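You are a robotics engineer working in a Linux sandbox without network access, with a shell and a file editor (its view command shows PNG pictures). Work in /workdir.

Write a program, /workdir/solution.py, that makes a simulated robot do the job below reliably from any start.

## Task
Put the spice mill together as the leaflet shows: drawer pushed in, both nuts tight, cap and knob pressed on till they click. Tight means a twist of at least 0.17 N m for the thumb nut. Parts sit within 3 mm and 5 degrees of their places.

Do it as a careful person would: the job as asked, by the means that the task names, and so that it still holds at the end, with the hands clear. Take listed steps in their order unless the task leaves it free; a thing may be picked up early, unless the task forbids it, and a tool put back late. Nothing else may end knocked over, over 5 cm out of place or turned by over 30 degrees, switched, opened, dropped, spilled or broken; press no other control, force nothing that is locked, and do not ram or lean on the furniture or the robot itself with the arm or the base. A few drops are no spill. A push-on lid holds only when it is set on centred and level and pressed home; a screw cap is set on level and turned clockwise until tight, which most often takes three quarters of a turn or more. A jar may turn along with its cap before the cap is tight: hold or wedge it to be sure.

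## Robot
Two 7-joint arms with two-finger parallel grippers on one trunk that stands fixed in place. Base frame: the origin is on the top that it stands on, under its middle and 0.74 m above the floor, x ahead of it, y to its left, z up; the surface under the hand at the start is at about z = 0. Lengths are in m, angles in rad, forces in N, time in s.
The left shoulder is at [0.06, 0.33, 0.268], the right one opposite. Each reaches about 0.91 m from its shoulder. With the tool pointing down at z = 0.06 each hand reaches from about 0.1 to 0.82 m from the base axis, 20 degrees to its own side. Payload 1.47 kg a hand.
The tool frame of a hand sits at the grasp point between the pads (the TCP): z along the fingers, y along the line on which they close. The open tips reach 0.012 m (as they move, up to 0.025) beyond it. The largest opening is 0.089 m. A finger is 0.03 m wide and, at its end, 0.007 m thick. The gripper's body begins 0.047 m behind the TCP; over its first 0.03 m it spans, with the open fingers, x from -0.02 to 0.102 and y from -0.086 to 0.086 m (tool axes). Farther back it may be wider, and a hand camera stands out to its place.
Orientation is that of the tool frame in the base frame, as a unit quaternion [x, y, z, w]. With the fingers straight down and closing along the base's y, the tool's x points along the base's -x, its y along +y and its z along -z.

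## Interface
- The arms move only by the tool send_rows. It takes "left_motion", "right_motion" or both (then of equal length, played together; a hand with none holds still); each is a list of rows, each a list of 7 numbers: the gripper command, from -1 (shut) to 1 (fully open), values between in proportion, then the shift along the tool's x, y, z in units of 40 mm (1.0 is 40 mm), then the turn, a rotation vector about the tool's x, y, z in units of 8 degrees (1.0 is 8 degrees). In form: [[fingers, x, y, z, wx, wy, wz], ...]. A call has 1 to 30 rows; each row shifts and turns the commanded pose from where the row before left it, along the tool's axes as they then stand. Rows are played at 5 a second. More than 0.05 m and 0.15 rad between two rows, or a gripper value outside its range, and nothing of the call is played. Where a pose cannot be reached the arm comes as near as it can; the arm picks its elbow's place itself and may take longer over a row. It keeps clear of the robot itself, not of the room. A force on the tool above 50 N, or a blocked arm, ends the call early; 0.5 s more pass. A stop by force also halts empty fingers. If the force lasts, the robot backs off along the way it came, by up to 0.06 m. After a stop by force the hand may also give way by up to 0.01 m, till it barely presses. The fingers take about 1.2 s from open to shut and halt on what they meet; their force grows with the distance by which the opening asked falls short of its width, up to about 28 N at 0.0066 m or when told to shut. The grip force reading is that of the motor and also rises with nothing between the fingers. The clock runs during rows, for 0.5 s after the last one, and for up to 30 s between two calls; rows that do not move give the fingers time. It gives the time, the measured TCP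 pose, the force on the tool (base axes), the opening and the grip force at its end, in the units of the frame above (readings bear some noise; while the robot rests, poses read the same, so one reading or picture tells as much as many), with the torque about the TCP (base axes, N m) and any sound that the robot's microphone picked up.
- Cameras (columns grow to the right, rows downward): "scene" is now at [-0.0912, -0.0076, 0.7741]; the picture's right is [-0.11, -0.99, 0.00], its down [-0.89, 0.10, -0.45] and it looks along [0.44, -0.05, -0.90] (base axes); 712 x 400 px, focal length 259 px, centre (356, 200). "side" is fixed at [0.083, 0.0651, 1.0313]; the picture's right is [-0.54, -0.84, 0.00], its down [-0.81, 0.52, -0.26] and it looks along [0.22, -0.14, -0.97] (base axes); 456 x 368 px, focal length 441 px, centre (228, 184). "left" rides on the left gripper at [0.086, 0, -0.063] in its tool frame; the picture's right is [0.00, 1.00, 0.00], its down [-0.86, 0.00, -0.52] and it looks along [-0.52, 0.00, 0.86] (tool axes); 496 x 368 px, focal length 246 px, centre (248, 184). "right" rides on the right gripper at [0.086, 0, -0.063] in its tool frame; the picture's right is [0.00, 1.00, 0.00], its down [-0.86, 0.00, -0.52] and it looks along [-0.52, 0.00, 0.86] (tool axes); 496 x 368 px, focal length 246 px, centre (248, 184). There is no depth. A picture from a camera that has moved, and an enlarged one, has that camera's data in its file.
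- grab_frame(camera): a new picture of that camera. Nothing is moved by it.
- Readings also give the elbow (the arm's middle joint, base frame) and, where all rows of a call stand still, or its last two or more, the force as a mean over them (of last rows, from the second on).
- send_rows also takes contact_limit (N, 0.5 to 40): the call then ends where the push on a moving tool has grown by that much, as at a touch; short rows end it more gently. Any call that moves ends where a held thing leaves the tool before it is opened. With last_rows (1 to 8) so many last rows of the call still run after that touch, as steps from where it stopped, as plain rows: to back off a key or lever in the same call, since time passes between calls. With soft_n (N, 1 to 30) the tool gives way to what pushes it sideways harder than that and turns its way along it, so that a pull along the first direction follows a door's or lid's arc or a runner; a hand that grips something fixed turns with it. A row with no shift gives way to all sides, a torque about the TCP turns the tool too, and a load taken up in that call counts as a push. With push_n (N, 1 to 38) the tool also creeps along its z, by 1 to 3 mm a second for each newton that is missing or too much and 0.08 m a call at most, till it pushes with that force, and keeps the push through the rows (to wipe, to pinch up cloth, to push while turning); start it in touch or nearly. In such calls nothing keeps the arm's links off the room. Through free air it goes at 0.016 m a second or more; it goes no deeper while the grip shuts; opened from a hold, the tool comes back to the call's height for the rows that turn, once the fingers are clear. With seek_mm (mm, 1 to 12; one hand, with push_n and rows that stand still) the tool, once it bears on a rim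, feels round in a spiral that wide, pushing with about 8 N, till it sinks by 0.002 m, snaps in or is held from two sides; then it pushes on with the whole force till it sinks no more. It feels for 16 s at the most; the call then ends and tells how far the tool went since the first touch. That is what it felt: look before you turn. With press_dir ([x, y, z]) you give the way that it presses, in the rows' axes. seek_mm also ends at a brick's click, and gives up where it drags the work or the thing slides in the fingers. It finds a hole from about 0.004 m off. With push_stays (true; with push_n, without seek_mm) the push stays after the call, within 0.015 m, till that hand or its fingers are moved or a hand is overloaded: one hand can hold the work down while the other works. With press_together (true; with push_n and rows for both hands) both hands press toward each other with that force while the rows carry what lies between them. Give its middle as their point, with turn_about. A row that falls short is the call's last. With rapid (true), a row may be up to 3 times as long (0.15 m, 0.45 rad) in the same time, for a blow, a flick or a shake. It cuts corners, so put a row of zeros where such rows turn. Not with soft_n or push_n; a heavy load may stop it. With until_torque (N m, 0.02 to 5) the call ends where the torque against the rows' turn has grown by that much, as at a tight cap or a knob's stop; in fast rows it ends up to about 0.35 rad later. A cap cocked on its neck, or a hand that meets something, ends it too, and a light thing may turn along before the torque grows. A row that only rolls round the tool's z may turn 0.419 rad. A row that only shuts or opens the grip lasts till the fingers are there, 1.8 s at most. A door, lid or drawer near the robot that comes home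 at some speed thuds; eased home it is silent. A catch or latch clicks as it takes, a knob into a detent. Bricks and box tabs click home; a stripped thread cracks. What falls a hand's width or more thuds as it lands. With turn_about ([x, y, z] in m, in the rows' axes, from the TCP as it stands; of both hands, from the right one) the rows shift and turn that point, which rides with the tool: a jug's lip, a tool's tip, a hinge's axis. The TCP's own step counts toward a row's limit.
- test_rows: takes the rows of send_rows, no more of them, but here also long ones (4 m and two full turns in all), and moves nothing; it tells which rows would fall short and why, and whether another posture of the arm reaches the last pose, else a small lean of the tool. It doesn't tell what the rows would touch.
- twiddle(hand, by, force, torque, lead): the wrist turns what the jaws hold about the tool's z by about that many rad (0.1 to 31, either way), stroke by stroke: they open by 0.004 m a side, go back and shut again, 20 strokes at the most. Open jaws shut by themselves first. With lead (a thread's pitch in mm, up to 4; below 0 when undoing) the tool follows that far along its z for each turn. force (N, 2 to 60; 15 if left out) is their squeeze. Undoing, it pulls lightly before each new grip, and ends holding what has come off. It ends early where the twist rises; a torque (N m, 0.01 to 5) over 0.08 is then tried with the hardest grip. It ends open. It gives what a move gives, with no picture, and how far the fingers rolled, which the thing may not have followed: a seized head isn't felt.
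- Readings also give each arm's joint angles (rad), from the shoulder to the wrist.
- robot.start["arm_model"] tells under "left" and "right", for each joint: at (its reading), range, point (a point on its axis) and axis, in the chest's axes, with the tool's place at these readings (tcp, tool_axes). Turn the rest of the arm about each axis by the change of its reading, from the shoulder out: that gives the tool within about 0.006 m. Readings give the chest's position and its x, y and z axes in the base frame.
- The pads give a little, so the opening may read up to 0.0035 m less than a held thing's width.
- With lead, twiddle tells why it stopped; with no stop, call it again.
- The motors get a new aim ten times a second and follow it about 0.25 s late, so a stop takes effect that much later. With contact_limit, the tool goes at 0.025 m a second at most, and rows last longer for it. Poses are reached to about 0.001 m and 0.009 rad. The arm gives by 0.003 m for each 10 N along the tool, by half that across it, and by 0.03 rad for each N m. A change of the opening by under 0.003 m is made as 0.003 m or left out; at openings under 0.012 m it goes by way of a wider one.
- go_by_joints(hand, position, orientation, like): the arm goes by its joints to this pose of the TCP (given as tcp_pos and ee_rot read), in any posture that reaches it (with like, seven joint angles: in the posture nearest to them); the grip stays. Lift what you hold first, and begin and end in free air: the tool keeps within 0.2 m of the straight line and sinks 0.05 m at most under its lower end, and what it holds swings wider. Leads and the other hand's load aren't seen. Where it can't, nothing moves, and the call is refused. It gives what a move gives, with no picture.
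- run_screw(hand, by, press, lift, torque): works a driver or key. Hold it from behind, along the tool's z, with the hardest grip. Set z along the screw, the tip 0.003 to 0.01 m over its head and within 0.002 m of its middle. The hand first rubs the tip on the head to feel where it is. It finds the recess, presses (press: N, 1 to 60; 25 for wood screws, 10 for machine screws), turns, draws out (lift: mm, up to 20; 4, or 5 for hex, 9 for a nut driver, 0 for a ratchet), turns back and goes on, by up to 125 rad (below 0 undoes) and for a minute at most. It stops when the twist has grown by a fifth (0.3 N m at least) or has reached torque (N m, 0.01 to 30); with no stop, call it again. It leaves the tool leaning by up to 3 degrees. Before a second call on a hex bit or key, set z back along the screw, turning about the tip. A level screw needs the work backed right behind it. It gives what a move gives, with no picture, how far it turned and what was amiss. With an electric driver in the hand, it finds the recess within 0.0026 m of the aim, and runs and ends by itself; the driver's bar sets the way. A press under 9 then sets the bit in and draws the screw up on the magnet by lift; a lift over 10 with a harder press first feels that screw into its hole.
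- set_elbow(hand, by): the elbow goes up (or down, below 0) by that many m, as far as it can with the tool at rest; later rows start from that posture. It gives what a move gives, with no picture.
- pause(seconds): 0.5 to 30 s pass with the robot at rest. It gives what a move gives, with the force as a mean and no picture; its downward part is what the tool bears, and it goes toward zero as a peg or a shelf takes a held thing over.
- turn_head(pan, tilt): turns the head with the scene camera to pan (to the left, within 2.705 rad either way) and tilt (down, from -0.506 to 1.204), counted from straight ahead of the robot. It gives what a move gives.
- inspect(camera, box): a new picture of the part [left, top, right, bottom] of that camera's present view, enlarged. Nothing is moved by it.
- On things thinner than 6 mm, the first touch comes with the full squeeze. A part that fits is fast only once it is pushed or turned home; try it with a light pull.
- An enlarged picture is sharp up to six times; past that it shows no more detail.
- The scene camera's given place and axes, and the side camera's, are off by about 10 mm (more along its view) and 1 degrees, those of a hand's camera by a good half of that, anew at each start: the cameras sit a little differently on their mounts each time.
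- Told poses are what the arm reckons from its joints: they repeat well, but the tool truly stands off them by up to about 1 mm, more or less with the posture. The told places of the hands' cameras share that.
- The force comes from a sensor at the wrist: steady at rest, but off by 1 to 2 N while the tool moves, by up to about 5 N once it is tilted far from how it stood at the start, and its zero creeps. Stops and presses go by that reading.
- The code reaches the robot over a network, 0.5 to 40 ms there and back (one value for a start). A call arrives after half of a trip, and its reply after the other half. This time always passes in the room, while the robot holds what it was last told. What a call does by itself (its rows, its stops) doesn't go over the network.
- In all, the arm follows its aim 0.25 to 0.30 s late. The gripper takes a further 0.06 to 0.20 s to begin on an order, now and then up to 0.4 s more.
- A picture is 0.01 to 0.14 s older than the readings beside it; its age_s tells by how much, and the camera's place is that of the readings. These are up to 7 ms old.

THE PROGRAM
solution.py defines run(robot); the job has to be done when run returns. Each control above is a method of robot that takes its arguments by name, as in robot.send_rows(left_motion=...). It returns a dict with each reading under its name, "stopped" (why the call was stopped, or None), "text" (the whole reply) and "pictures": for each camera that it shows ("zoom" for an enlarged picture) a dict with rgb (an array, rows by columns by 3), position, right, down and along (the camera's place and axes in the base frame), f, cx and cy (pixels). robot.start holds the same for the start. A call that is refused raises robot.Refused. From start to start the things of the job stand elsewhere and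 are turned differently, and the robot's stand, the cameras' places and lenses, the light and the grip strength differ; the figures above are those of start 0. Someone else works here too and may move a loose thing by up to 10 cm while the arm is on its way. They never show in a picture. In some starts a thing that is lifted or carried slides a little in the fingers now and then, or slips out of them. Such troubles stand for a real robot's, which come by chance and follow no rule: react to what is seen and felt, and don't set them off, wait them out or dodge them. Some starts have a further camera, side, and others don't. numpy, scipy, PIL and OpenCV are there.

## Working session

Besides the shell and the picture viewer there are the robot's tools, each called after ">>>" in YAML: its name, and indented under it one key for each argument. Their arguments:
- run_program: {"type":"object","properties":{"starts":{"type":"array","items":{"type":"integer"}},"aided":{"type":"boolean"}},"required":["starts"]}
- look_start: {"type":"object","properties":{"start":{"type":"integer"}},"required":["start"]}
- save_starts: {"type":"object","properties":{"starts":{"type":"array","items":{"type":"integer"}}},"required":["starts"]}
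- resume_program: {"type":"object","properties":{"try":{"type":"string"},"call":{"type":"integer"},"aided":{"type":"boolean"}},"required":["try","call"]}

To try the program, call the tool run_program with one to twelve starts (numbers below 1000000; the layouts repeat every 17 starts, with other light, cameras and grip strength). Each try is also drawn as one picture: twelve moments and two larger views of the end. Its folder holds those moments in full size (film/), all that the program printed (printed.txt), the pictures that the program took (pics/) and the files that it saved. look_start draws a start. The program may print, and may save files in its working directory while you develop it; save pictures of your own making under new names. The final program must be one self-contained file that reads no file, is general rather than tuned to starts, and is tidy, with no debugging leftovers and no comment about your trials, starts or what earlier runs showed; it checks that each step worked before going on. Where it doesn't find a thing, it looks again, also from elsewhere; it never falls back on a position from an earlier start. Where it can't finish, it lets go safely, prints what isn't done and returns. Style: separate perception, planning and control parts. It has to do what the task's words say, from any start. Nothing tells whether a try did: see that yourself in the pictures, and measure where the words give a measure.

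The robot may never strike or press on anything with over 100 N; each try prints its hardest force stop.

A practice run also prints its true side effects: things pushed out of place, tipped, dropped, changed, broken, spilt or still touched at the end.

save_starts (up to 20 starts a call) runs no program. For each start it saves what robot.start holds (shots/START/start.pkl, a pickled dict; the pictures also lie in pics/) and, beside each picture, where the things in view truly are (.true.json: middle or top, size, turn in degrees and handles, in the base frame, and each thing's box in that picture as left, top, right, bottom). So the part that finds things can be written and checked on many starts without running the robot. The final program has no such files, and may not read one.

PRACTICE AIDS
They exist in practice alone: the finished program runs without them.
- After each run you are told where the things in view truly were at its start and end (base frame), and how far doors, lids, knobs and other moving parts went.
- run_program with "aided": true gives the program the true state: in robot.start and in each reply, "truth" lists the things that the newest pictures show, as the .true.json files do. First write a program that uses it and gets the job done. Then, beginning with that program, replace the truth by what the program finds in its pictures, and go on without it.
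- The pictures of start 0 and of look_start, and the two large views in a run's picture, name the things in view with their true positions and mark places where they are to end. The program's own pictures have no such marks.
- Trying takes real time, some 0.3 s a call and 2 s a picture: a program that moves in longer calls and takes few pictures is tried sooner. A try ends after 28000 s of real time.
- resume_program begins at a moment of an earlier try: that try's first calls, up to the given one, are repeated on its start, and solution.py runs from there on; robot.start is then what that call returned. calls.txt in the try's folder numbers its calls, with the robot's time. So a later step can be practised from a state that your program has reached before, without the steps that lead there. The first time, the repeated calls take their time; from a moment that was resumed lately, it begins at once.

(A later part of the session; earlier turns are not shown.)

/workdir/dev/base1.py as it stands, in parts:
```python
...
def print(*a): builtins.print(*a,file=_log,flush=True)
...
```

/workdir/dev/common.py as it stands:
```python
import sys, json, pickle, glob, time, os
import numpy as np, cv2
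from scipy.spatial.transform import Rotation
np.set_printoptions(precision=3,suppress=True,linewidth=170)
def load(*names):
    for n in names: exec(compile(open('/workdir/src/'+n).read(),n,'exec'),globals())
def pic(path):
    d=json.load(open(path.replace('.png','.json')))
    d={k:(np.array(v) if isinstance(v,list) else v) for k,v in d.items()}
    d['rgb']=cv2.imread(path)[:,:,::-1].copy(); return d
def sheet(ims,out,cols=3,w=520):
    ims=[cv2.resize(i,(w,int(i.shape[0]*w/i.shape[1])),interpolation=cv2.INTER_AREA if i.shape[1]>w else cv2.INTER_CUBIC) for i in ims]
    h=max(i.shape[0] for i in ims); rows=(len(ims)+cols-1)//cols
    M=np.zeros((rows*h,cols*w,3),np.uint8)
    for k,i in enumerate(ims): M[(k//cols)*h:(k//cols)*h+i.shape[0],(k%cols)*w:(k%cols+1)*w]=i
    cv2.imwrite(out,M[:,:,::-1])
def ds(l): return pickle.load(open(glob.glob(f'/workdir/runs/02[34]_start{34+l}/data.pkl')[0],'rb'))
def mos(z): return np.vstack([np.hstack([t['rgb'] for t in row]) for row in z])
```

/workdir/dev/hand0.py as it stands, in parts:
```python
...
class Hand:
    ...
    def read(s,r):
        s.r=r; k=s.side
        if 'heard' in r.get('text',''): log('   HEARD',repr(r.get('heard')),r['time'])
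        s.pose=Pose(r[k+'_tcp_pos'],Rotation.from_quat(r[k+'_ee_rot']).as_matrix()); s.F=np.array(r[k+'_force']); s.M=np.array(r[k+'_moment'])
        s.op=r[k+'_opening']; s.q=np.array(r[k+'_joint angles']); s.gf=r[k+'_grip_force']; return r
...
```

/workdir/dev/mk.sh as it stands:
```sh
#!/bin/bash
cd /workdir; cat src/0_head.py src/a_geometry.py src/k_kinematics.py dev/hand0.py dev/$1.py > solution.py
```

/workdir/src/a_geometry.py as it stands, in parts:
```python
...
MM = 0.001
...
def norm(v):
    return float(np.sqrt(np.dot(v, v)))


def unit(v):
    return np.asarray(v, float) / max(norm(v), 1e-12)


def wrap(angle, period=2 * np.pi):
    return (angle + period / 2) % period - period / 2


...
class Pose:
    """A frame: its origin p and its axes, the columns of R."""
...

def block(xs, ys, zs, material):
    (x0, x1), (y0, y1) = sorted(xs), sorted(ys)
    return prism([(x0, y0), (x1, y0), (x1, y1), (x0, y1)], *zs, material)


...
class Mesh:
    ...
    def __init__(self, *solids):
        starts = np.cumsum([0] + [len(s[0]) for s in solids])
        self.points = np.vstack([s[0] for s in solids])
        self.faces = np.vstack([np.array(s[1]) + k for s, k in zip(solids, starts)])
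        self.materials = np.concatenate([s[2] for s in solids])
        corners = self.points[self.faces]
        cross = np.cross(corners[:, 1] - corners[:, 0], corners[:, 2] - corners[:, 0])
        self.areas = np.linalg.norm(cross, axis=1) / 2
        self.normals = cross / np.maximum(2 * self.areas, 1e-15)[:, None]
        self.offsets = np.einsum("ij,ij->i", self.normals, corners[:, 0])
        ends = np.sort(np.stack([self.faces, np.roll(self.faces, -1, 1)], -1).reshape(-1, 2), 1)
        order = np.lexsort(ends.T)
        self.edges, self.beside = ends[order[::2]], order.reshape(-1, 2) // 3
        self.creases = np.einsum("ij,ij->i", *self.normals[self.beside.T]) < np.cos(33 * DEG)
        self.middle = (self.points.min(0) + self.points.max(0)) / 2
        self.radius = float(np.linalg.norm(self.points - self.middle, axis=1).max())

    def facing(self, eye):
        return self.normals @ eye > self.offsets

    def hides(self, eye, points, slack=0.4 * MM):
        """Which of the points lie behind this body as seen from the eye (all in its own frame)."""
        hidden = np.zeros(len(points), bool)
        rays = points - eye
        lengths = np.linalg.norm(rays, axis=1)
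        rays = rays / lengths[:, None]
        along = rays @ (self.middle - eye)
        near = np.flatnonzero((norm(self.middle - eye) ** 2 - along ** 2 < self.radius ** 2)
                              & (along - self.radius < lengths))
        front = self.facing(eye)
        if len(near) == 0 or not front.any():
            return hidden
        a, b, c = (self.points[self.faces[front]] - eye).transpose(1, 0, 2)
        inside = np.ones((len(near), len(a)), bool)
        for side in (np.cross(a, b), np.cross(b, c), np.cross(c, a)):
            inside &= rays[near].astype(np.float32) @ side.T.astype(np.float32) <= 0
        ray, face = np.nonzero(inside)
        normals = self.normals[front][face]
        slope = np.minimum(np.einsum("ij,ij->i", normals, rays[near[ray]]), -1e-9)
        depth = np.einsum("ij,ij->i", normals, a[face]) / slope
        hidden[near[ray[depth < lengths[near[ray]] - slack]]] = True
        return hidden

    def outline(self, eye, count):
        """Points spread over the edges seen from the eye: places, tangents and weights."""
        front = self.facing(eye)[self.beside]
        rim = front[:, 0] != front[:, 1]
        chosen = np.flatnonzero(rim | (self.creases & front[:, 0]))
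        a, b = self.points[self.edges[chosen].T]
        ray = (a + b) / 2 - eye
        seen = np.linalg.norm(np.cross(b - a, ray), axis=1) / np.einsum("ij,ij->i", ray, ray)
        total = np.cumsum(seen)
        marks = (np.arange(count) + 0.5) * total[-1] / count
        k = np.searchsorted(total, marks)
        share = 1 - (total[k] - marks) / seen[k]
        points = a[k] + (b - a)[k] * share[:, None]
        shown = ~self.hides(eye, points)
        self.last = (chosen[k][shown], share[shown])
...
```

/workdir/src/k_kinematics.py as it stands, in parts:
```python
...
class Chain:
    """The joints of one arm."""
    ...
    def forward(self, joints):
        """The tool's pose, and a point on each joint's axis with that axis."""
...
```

View /workdir/pics/m.png

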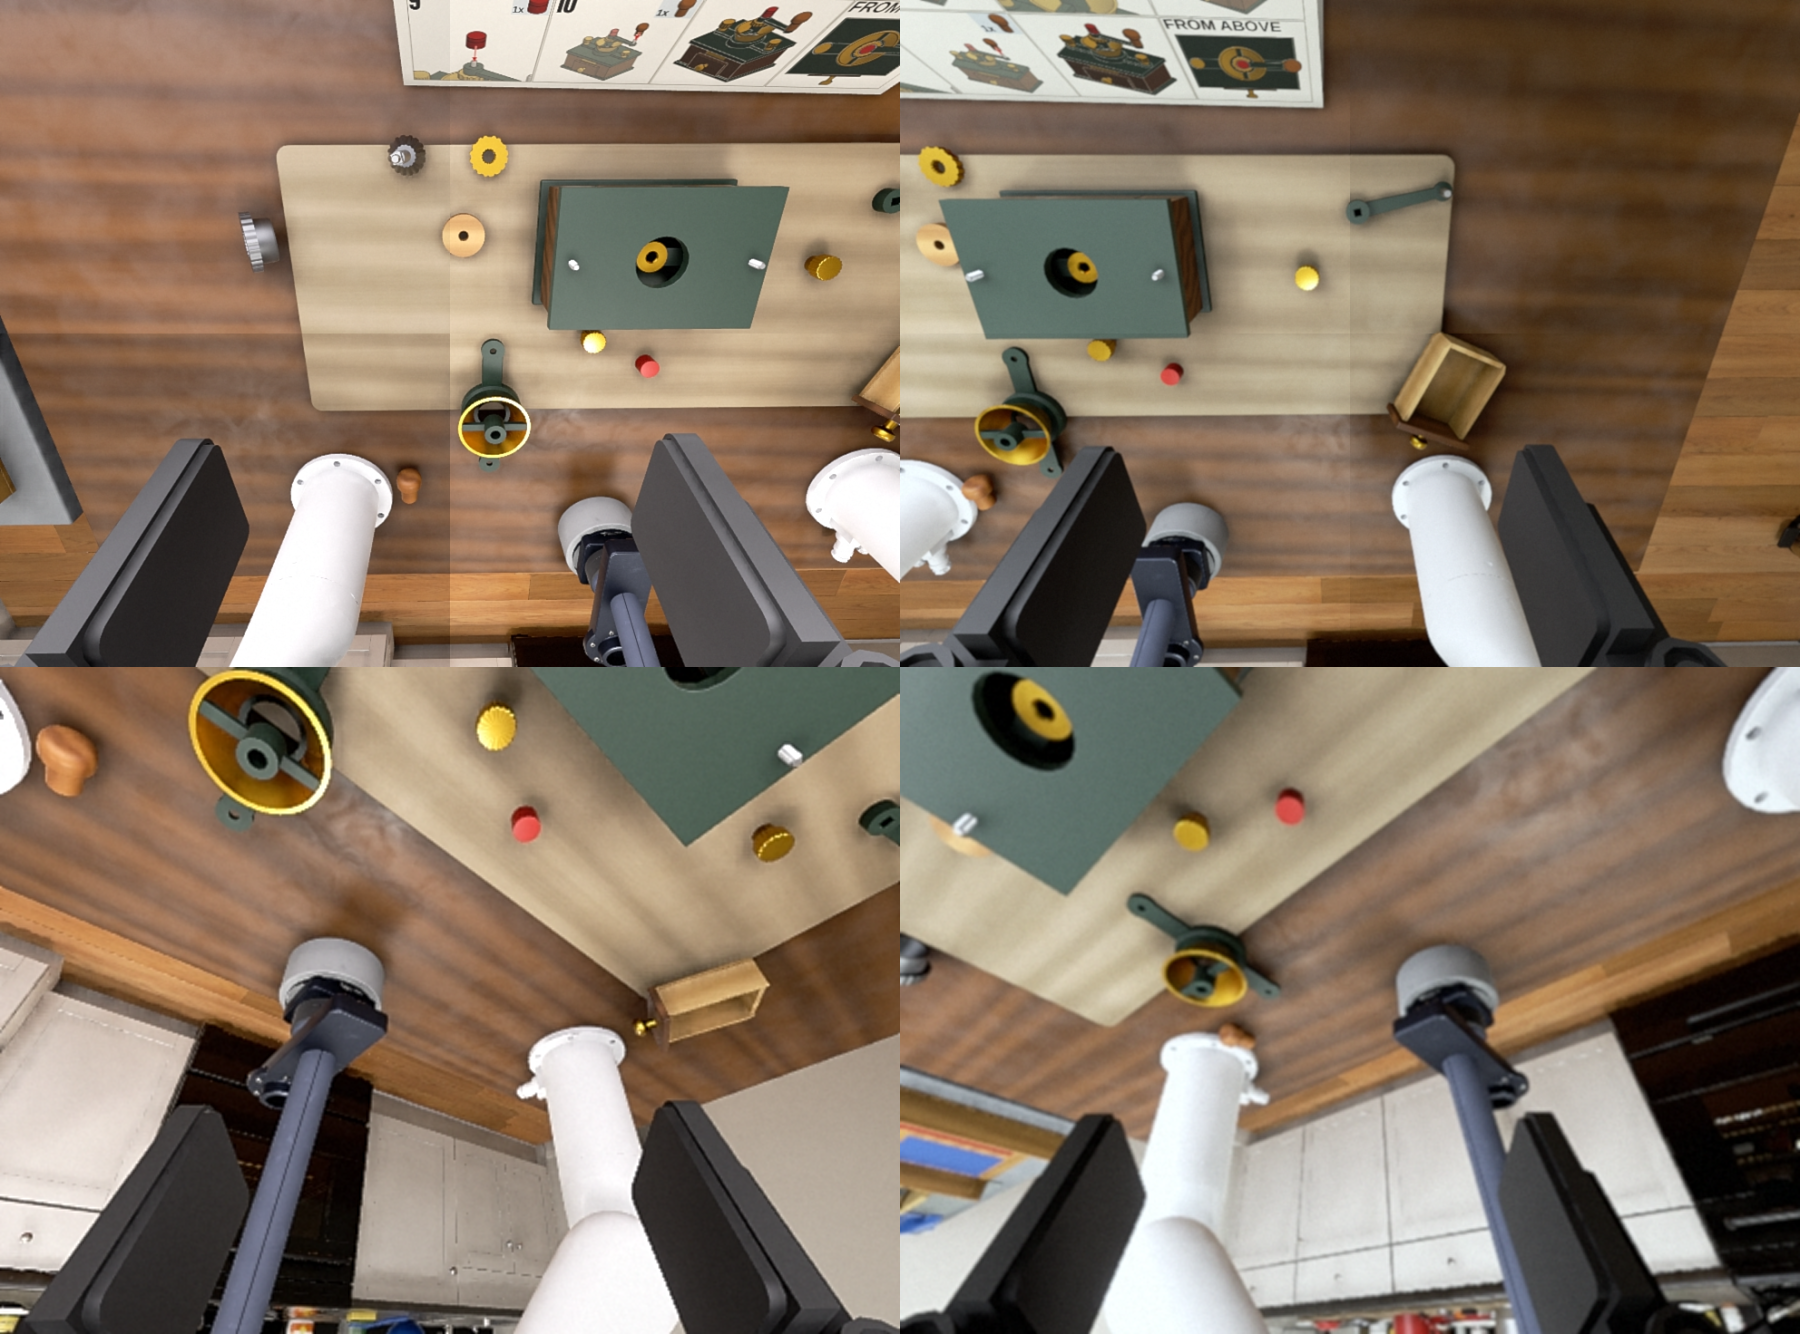

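```bash
cd /workdir; cat > dev/t.py <<'E'
from common import *
ims=[]
for l in range(17):
    D,T=ds(l); m=mos(D[0][4])[30:780,500:1640].copy(); cv2.putText(m,str(l),(10,60),0,2,(255,0,255),4); ims.append(m)
sheet(ims,'/workdir/pics/m.png',4,500)
E
cd dev; python3 t.py
```

```text
(no output)
```

View /workdir/pics/m.png

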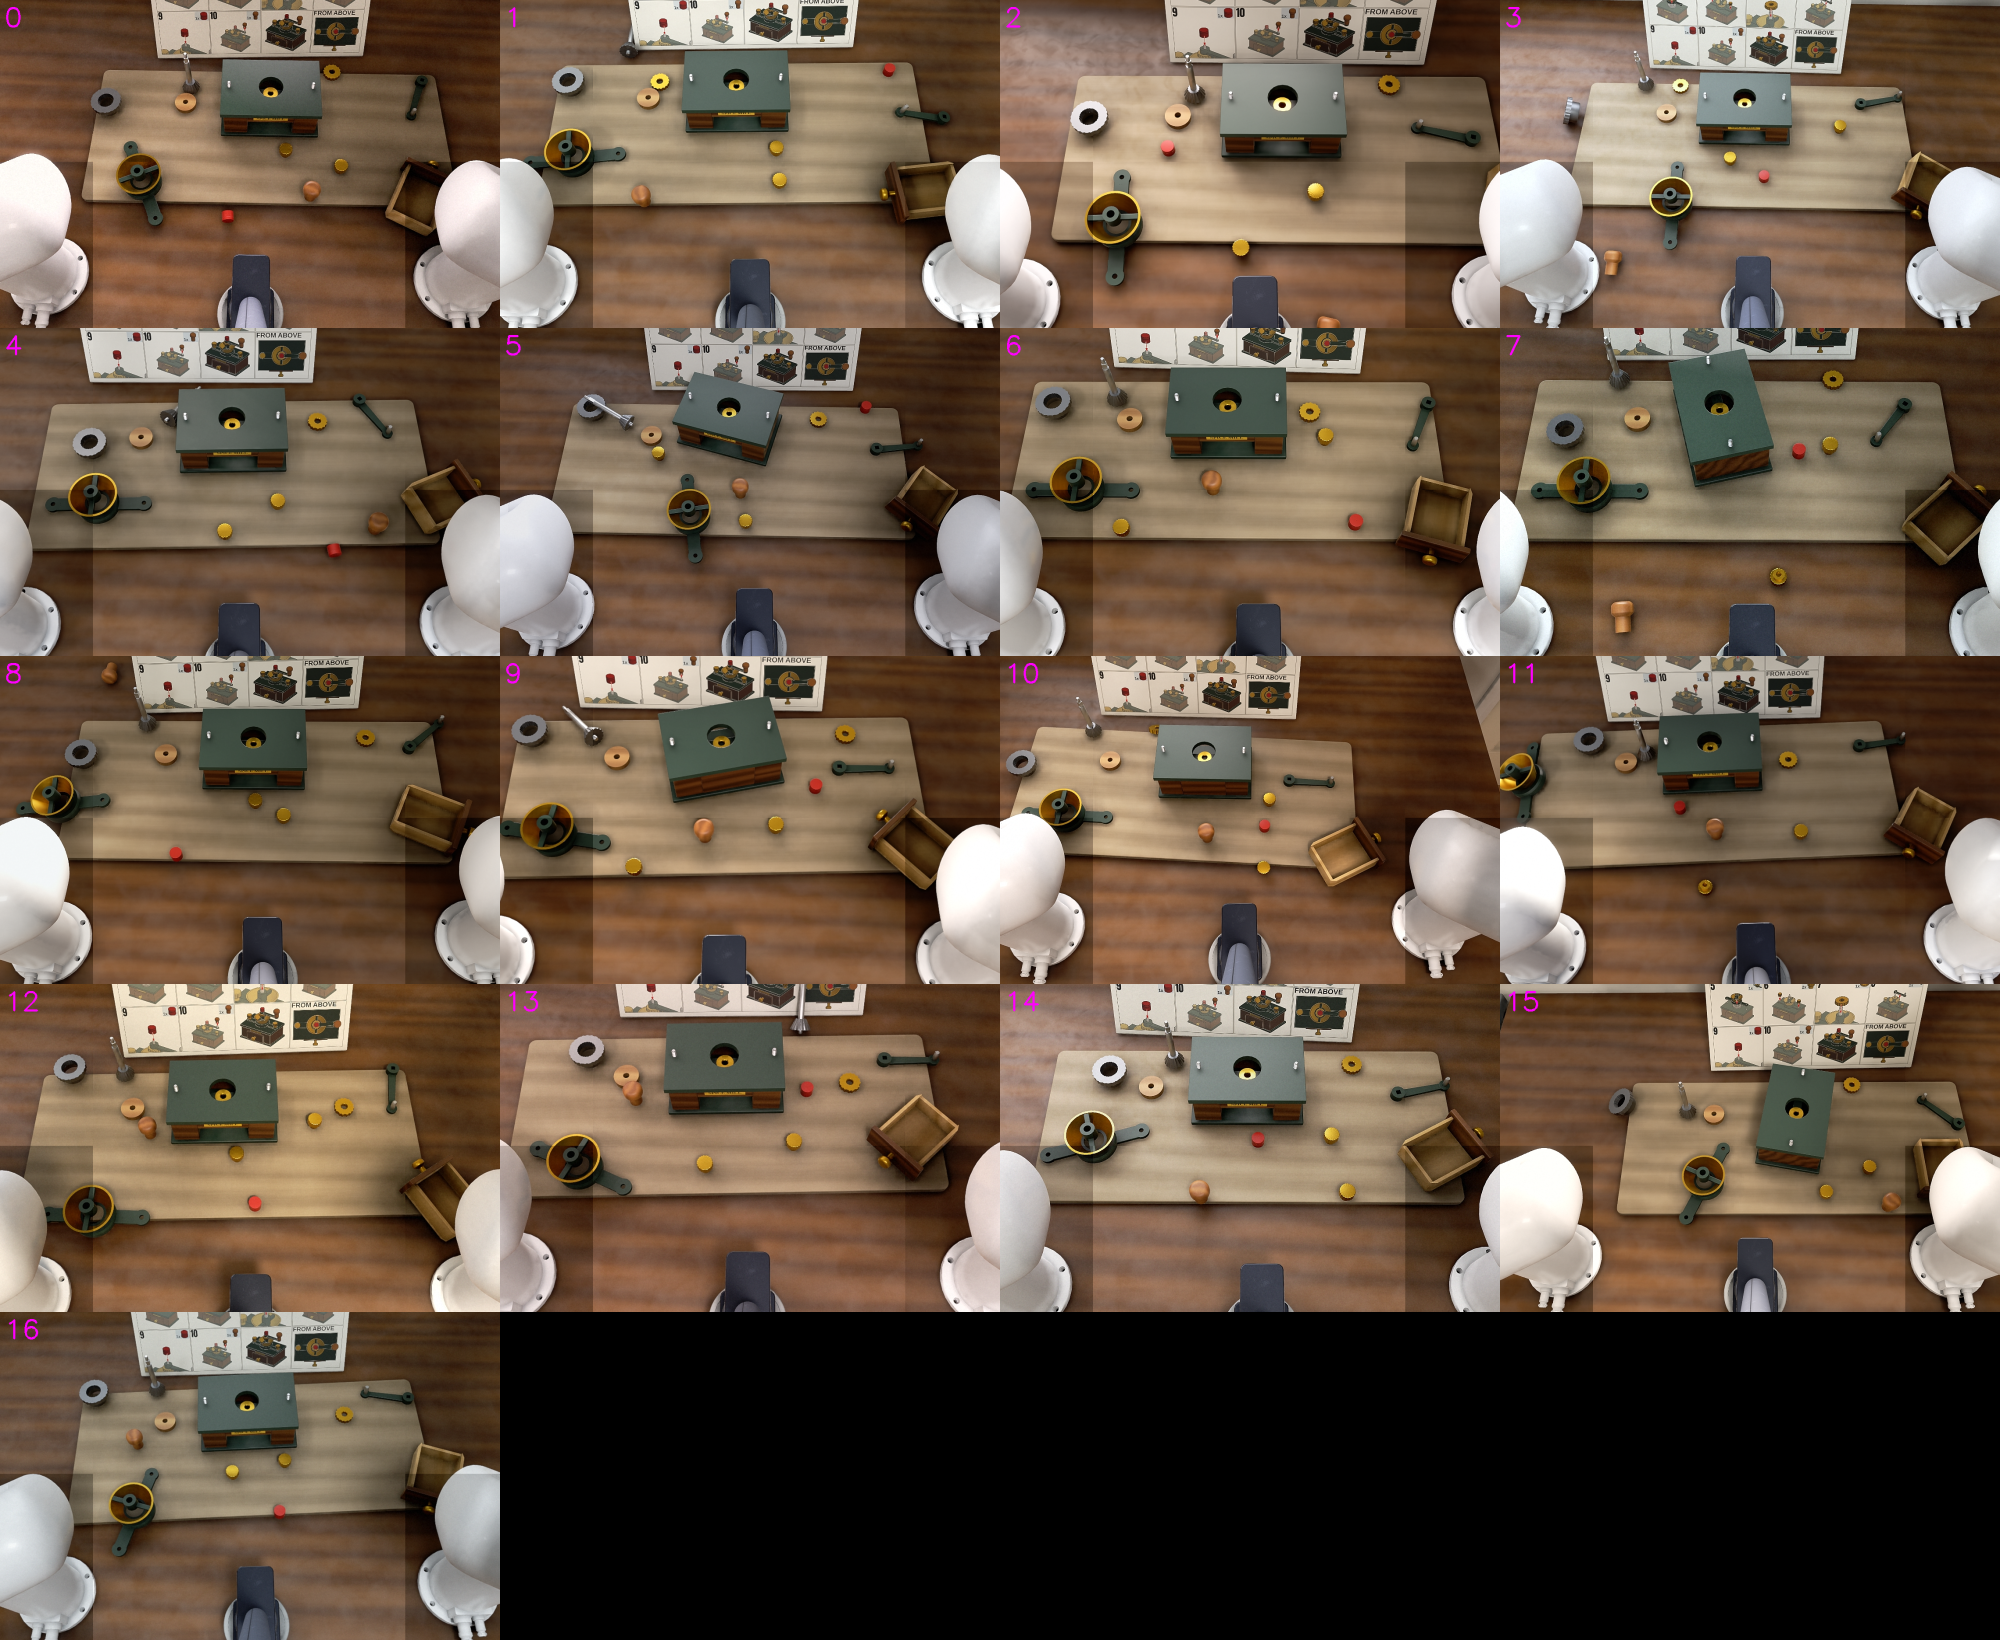

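```bash
cd /workdir; cat > dev/t.py <<'E'
import common; common.load('a_geometry.py','k_kinematics.py')
from common import *
st=pickle.load(open('/workdir/shots/0/start.pkl','rb'))
print([k for k in st])
for s in('left','right'):
    c=Chain(st['arm_model'][s],Pose([0,0,.268])); print(c.limits.T)
    for q in (np.zeros(7),np.array([0,-.3,0,2.1,0,1.2,0])):
        t,P,A=c.forward(q); print(np.c_[P*1000,A].round(1),t.p*1000,t.R.round(2).T.tolist())
for l in (0,3,15):
    D,T=ds(l); print([t for t in T if 'leaf' in t['name'] or 'board' in t['name']])
E
cd dev; python3 t.py; grep -n "solve2" -A14 e9.py | head -30; cat e10.py | head -40
```

```text
['stopped', 'text', 'time', 'left_tcp_pos', 'left_ee_rot', 'left_force', 'left_moment', 'left_opening', 'left_grip_force', 'left_joint angles', 'left_elbow', 'right_tcp_pos', 'right_ee_rot', 'right_force', 'right_moment', 'right_opening', 'right_grip_force', 'right_joint angles', 'right_elbow', 'chest position', 'chest axes', 'head pan, tilt', 'pictures', 'arm_model']
[[-3.054 -2.025 -3.054 -0.052 -3.054 -1.658 -3.054]
 [ 3.054  2.059  3.054  3.159  3.054  3.107  3.054]]
[[  60.   330.   268.     0.     0.    -1. ]
 [  60.   330.   268.    -0.     1.     0. ]
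 [  60.   330.   561.     0.     0.    -1. ]
 [ 112.5  330.   561.    -0.     1.     0. ]
 [  34.9  330.   903.5   -0.     0.    -1. ]
 [  34.9  330.   903.5    0.     1.     0. ]
 [ -41.   330.  1000.6   -0.     0.    -1. ]] [ -40.892  329.977 1150.356] [[-1.0, -0.0, 0.0], [0.0, -1.0, -0.0], [0.0, -0.0, 1.0]]
[[ 60.  330.  268.    0.    0.   -1. ]
 [ 60.  330.  268.   -0.    1.    0. ]
 [-26.6 330.  548.    0.3   0.   -1. ]
 [ 23.6 330.  563.4  -0.    1.    0. ]
 [374.8 330.  561.1  -1.    0.    0.2]
 [374.8 330.  561.1  -0.    1.   -0. ]
 [463.6 330.  475.8  -0.1   0.    1. ]] [484.675 329.975 327.505] [[0.99, -0.0, 0.14], [-0.0, -1.0, 0.0], [0.14, -0.0, -0.99]]
[[-3.054 -2.025 -3.054 -0.052 -3.054 -1.658 -3.054]
 [ 3.054  2.059  3.054  3.159  3.054  3.107  3.054]]
[[  60.  -330.   268.     0.     0.     1. ]
 [  60.  -330.   268.     0.     1.     0. ]
 [  60.  -330.   561.     0.     0.     1. ]
 [ 112.5 -330.   561.    -0.     1.    -0. ]
 [  35.  -330.   903.5   -0.     0.     1. ]
 [  35.  -330.   903.5    0.     1.     0. ]
 [ -41.1 -330.  1000.5   -0.    -0.     1. ]] [ -41.104 -330.039 1150.325] [[-1.0, 0.0, -0.0], [-0.0, -1.0, -0.0], [-0.0, -0.0, 1.0]]
[[  60.  -330.   268.     0.     0.     1. ]
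 [  60.  -330.   268.     0.     1.     0. ]
 [ -26.6 -330.   548.    -0.3    0.     1. ]
 [  23.6 -330.   563.4    0.     1.    -0. ]
 [ 374.8 -330.   561.1    1.    -0.    -0.2]
 [ 374.8 -330.   561.1    0.     1.    -0. ]
 [ 463.7 -330.   475.8    0.1   -0.    -1. ]] [ 484.9   -330.063  327.544] [[0.99, -0.0, 0.14], [-0.0, -1.0, 0.0], [0.14, -0.0, -0.99]]
[{'name': 'spice mill leaflet', 'centre': [0.609, -0.01, 0.133], 'size': [0.42, 0.193, 0.265], 'yaw': -88.0, 'tilt': 0, 'foot_top_z': [0.0, 0.265]}, {'name': 'spice mill board', 'centre': [0.33, -0.03, 0.011], 'size': [0.66, 0.28, 0.022], 'yaw': -90.0, 'tilt': 0, 'foot_top_z': [0.0, 0.022]}]
[{'name': 'spice mill board', 'centre': [0.33, 0.02, 0.011], 'size': [0.66, 0.28, 0.022], 'yaw': -90.0, 'tilt': 0, 'foot_top_z': [0.0, 0.022]}, {'name': 'spice mill leaflet', 'centre': [0.61, 0.021, 0.133], 'size': [0.42, 0.193, 0.265], 'yaw': -91.0, 'tilt': 0, 'foot_top_z': [0.0, 0.265]}]
[{'name': 'spice mill leaflet', 'centre': [0.554, -0.117, 0.133], 'size': [0.42, 0.193, 0.265], 'yaw': -89.0, 'tilt': 0, 'foot_top_z': [0.0, 0.265]}, {'name': 'spice mill board', 'centre': [0.28, -0.08, 0.011], 'size': [0.66, 0.28, 0.022], 'yaw': -90.0, 'tilt': 0, 'foot_top_z': [0.0, 0.022]}]
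1:def solve2(ch,pose):
2-    best=None
3-    wrist = pose.p - 0.2 * pose.R[:, 2]; swing = azimuth(wrist - ch.points[0]) * ch.axes[0, 2]
4-    for q5,q6 in ((0,1.2),(1.4,1.4),(-1.4,1.4),(0,-.6)):
5-        for q7 in (-2,0,2):
6-            q=ch.follow(pose,np.array([swing,0,0,2.2,q5,q6,q7]),swivel=0.0)
7-            if q is not None:
8-                c=abs(q[4])+abs(q[2])+.2*abs(q[6])
9-                if best is None or c<best[0]: best=(c,q)
10-    return None if best is None else best[1]
11-def run(robot):
12-    L,R=Hand(robot,'left'),Hand(robot,'right')
13:    R.chain.solve=lambda p: solve2(R.chain,p)
14-    log([k for k in robot.start if 'left' not in k and 'right' not in k])
15-    R.grip(.046,'open'); R.move(R.aim.raised(.1)); truth(robot,'cap','crank','knob')
16-    R.grip(.066)
17-    for s in (1,-1):
18-        A=np.array([[0,s,0],[0,0,-s],[-1,0,0]]).T*1.0; T=CASE*Pose([.082+.010,0,.1604],A); log(np.linalg.det(A),R.chain.solve(T),T.R[:,0])
19-        if T.R[0,0]<0: break
20-    pre=T.shifted(-T.R[:,2]*.06); R.go(Pose([.36,-.25,.3],pointing_down(0))); R.go(pre.raised(.12)); R.go(pre); R.ref=T; R.rep('pre')
21-    R.move(T,'in',contact_limit=3)
22-    for w in (.054,.046,.043,.040,0): R.grip(w,'grip %s'%w)
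23-    log([k for k in R.r if 'left' not in k and 'right' not in k])
24-    truth(robot,'cap','crank','knob')
25-    R.grip(.066,'open'); R.move(pre); R.move(pre.raised(.15)); truth(robot,'cap','crank','knob','case')
def run(robot):
    L,R=Hand(robot,'left'),Hand(robot,'right')
    inner=abs(robot.start['pictures']['scene']['f']-pickle.load(open('/workdir/shots/10/start.pkl','rb'))['pictures']['scene']['f'])>.01
    L.go(Pose([0.33,0.45,0.35],pointing_down(0))); C=level([.365,.063,.012],88*DEG); log('inner',inner)
    if inner: G=grasp([0,0,.068],.014,0); w=0.004
    else: G=grasp([0,.037,.067],.044,0); w=.052
    T=C*G; R.go(T.raised(.15)); R.grip(w); R.go(T.raised(.04)); R.ref=T; R.weigh('empty'); R.move(T,'in',contact_limit=3)
    R.grip(WIDEST if inner else 0,'grip'); truth(robot,'case')
    for z in(.002,.005,.012): R.move(T.raised(z),'lift',still=2)
    truth(robot,'case')
    for a in(-45,-90,-135,-178):
        R.ref=(C.turned(a*DEG*EZ)*G).raised(.012); R.move(R.ref,'turn',astep=.08)
    truth(robot,'case')
    R.move(R.ref.raised(-.016),'down',contact_limit=12); R.grip(w,'open'); R.move(R.aim.raised(.15)); truth(robot,'case')
```

```bash
cd /workdir; python3 - <<'E'
s=open('src/a_geometry.py').read()
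i=s.index('    def facing(self, eye):')
s=s[:i]+'''    def facing(self, eye):
        return self.normals @ eye > self.offsets

    def cast(self, eye, rays):
        """How far each unit ray from the eye runs till it meets this body, and the material there."""
        lengths, materials = np.full(len(rays), np.inf), np.full(len(rays), -1)
        ahead = self.middle - eye
        near = np.flatnonzero(ahead @ ahead - np.maximum(rays @ ahead, 0) ** 2 < self.radius ** 2
                              if norm(ahead) > self.radius else np.ones(len(rays)))
        front = np.flatnonzero(self.facing(eye)) if len(near) else []
        if len(front) == 0:
            return lengths, materials
        a, b, c = (self.points[self.faces[front]] - eye).transpose(1, 0, 2)
        walls = [cross(*pair).T.astype(np.float32) for pair in ((a, b), (b, c), (c, a))]
        for start in range(0, len(near), 1000):
            some = near[start:start + 1000]
            chosen = rays[some].astype(np.float32)
            ray, face = np.nonzero((chosen @ walls[0] <= 0) & (chosen @ walls[1] <= 0) & (chosen @ walls[2] <= 0))
            normals = self.normals[front[face]]
            run = dots(normals, a[face]) / np.minimum(dots(normals, rays[some[ray]]), -1e-9)
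            order = np.argsort(-run)
            lengths[some[ray[order]]] = run[order]
            materials[some[ray[order]]] = self.materials[front[face[order]]]
        return lengths, materials

    def shows(self, eye, points):
        """Which of the points this body leaves in sight of the eye."""
        lengths = np.linalg.norm(points - eye, axis=1)
        return self.cast(eye, (points - eye) / lengths[:, None])[0] > lengths - 0.4 * MM

    def outline(self, eye, count):
        """Points spread over the edges seen from the eye, their tangents and the length each stands for."""
        front = self.facing(eye)[self.beside]
        rim = front[:, 0] != front[:, 1]
        chosen = np.flatnonzero(rim | (self.creases & front[:, 0]))
        a, b = self.points[self.edges[chosen].T]
        ray = (a + b) / 2 - eye
        seen = np.linalg.norm(cross(b - a, ray), axis=1) / np.linalg.norm(ray, axis=1)
        total = np.cumsum(seen)
        marks = (np.arange(count) + 0.5) * total[-1] / count
        k = np.searchsorted(total, marks)
        share = 1 - (total[k] - marks) / seen[k]
        points = a[k] + (b - a)[k] * share[:, None]
        shown = self.shows(eye, points)
        self.last = (chosen[k][shown], share[shown])  # DEV
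        weights = np.where(rim[chosen[k]], 1.0, 0.5) * total[-1] / count
        return points[shown], (b - a)[k][shown], weights[shown]

    def surface(self, count, areas=None):
        """Points spread evenly over the surface, and the faces that they lie on."""
        total = np.cumsum(self.areas if areas is None else areas)
        face = np.searchsorted(total, (np.arange(count) + 0.5) * total[-1] / count)
        s, t = (np.arange(count)[:, None] * [0.7548777, 0.5698403] % 1).T
        s, t = np.where(s + t > 1, 1 - s, s), np.where(s + t > 1, 1 - t, t)
        a, b, c = self.points[self.faces[face]].transpose(1, 0, 2)
        return a + (b - a) * s[:, None] + (c - a) * t[:, None], face

    def patches(self, eye, count):
        """Points spread over the surface seen from the eye, their materials and the area each stands for."""
        areas = self.areas * np.maximum(self.normals @ unit(eye - self.middle), 0)
        points, faces = self.surface(count, areas)
        shown = self.shows(eye, points)
        return points[shown], self.materials[faces[shown]], np.full(shown.sum(), areas.sum() / count)
'''
s=s.replace('''def wrap(angle''','''def dots(a, b):
    return np.einsum("...i,...i->...", a, b)


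def cross(a, b):
    return a[..., [1, 2, 0]] * b[..., [2, 0, 1]] - a[..., [2, 0, 1]] * b[..., [1, 2, 0]]


def wrap(angle''')
s=s.replace('''        cross = np.cross(corners[:, 1] - corners[:, 0], corners[:, 2] - corners[:, 0])
        self.areas = np.linalg.norm(cross, axis=1) / 2
        self.normals = cross / np.maximum(2 * self.areas, 1e-15)[:, None]
        self.offsets = np.einsum("ij,ij->i", self.normals, corners[:, 0])''','''        normals = cross(corners[:, 1] - corners[:, 0], corners[:, 2] - corners[:, 0])
        self.areas = np.linalg.norm(normals, axis=1) / 2
        self.normals = normals / np.maximum(2 * self.areas, 1e-15)[:, None]
        self.offsets = dots(self.normals, corners[:, 0])''')
s=s.replace('np.einsum("ij,ij->i", *self.normals[self.beside.T])','dots(*self.normals[self.beside.T])')
s=s.replace('''def block(xs''','''def squared(solid, radius, half_x, half_y):
    """A lathed solid with its circles of the given radius drawn out to rectangles, in mm."""
    points, faces, materials = solid
    ring = np.isclose(np.hypot(points[:, 0], points[:, 1]), radius * MM)
    points[ring, :2] *= np.array([half_x, half_y]) * MM / np.abs(points[ring, :2]).max(1, keepdims=True)
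    return points, faces, materials


def block(xs''')
open('src/a_geometry.py','w').write(s)
E
cat > dev/t.py <<'E'
from common import *
ims=[]
for l,ks in ((0,(2,4,7)),(9,(2,4,7)),(7,(4,7,15))):
    D,T=ds(l)
    ims+=[D[k][4]['rgb'] for k in ks]
sheet(ims,'/workdir/pics/m.png',3,600)
E
cd dev; python3 t.py
```

```text
(no output)
```

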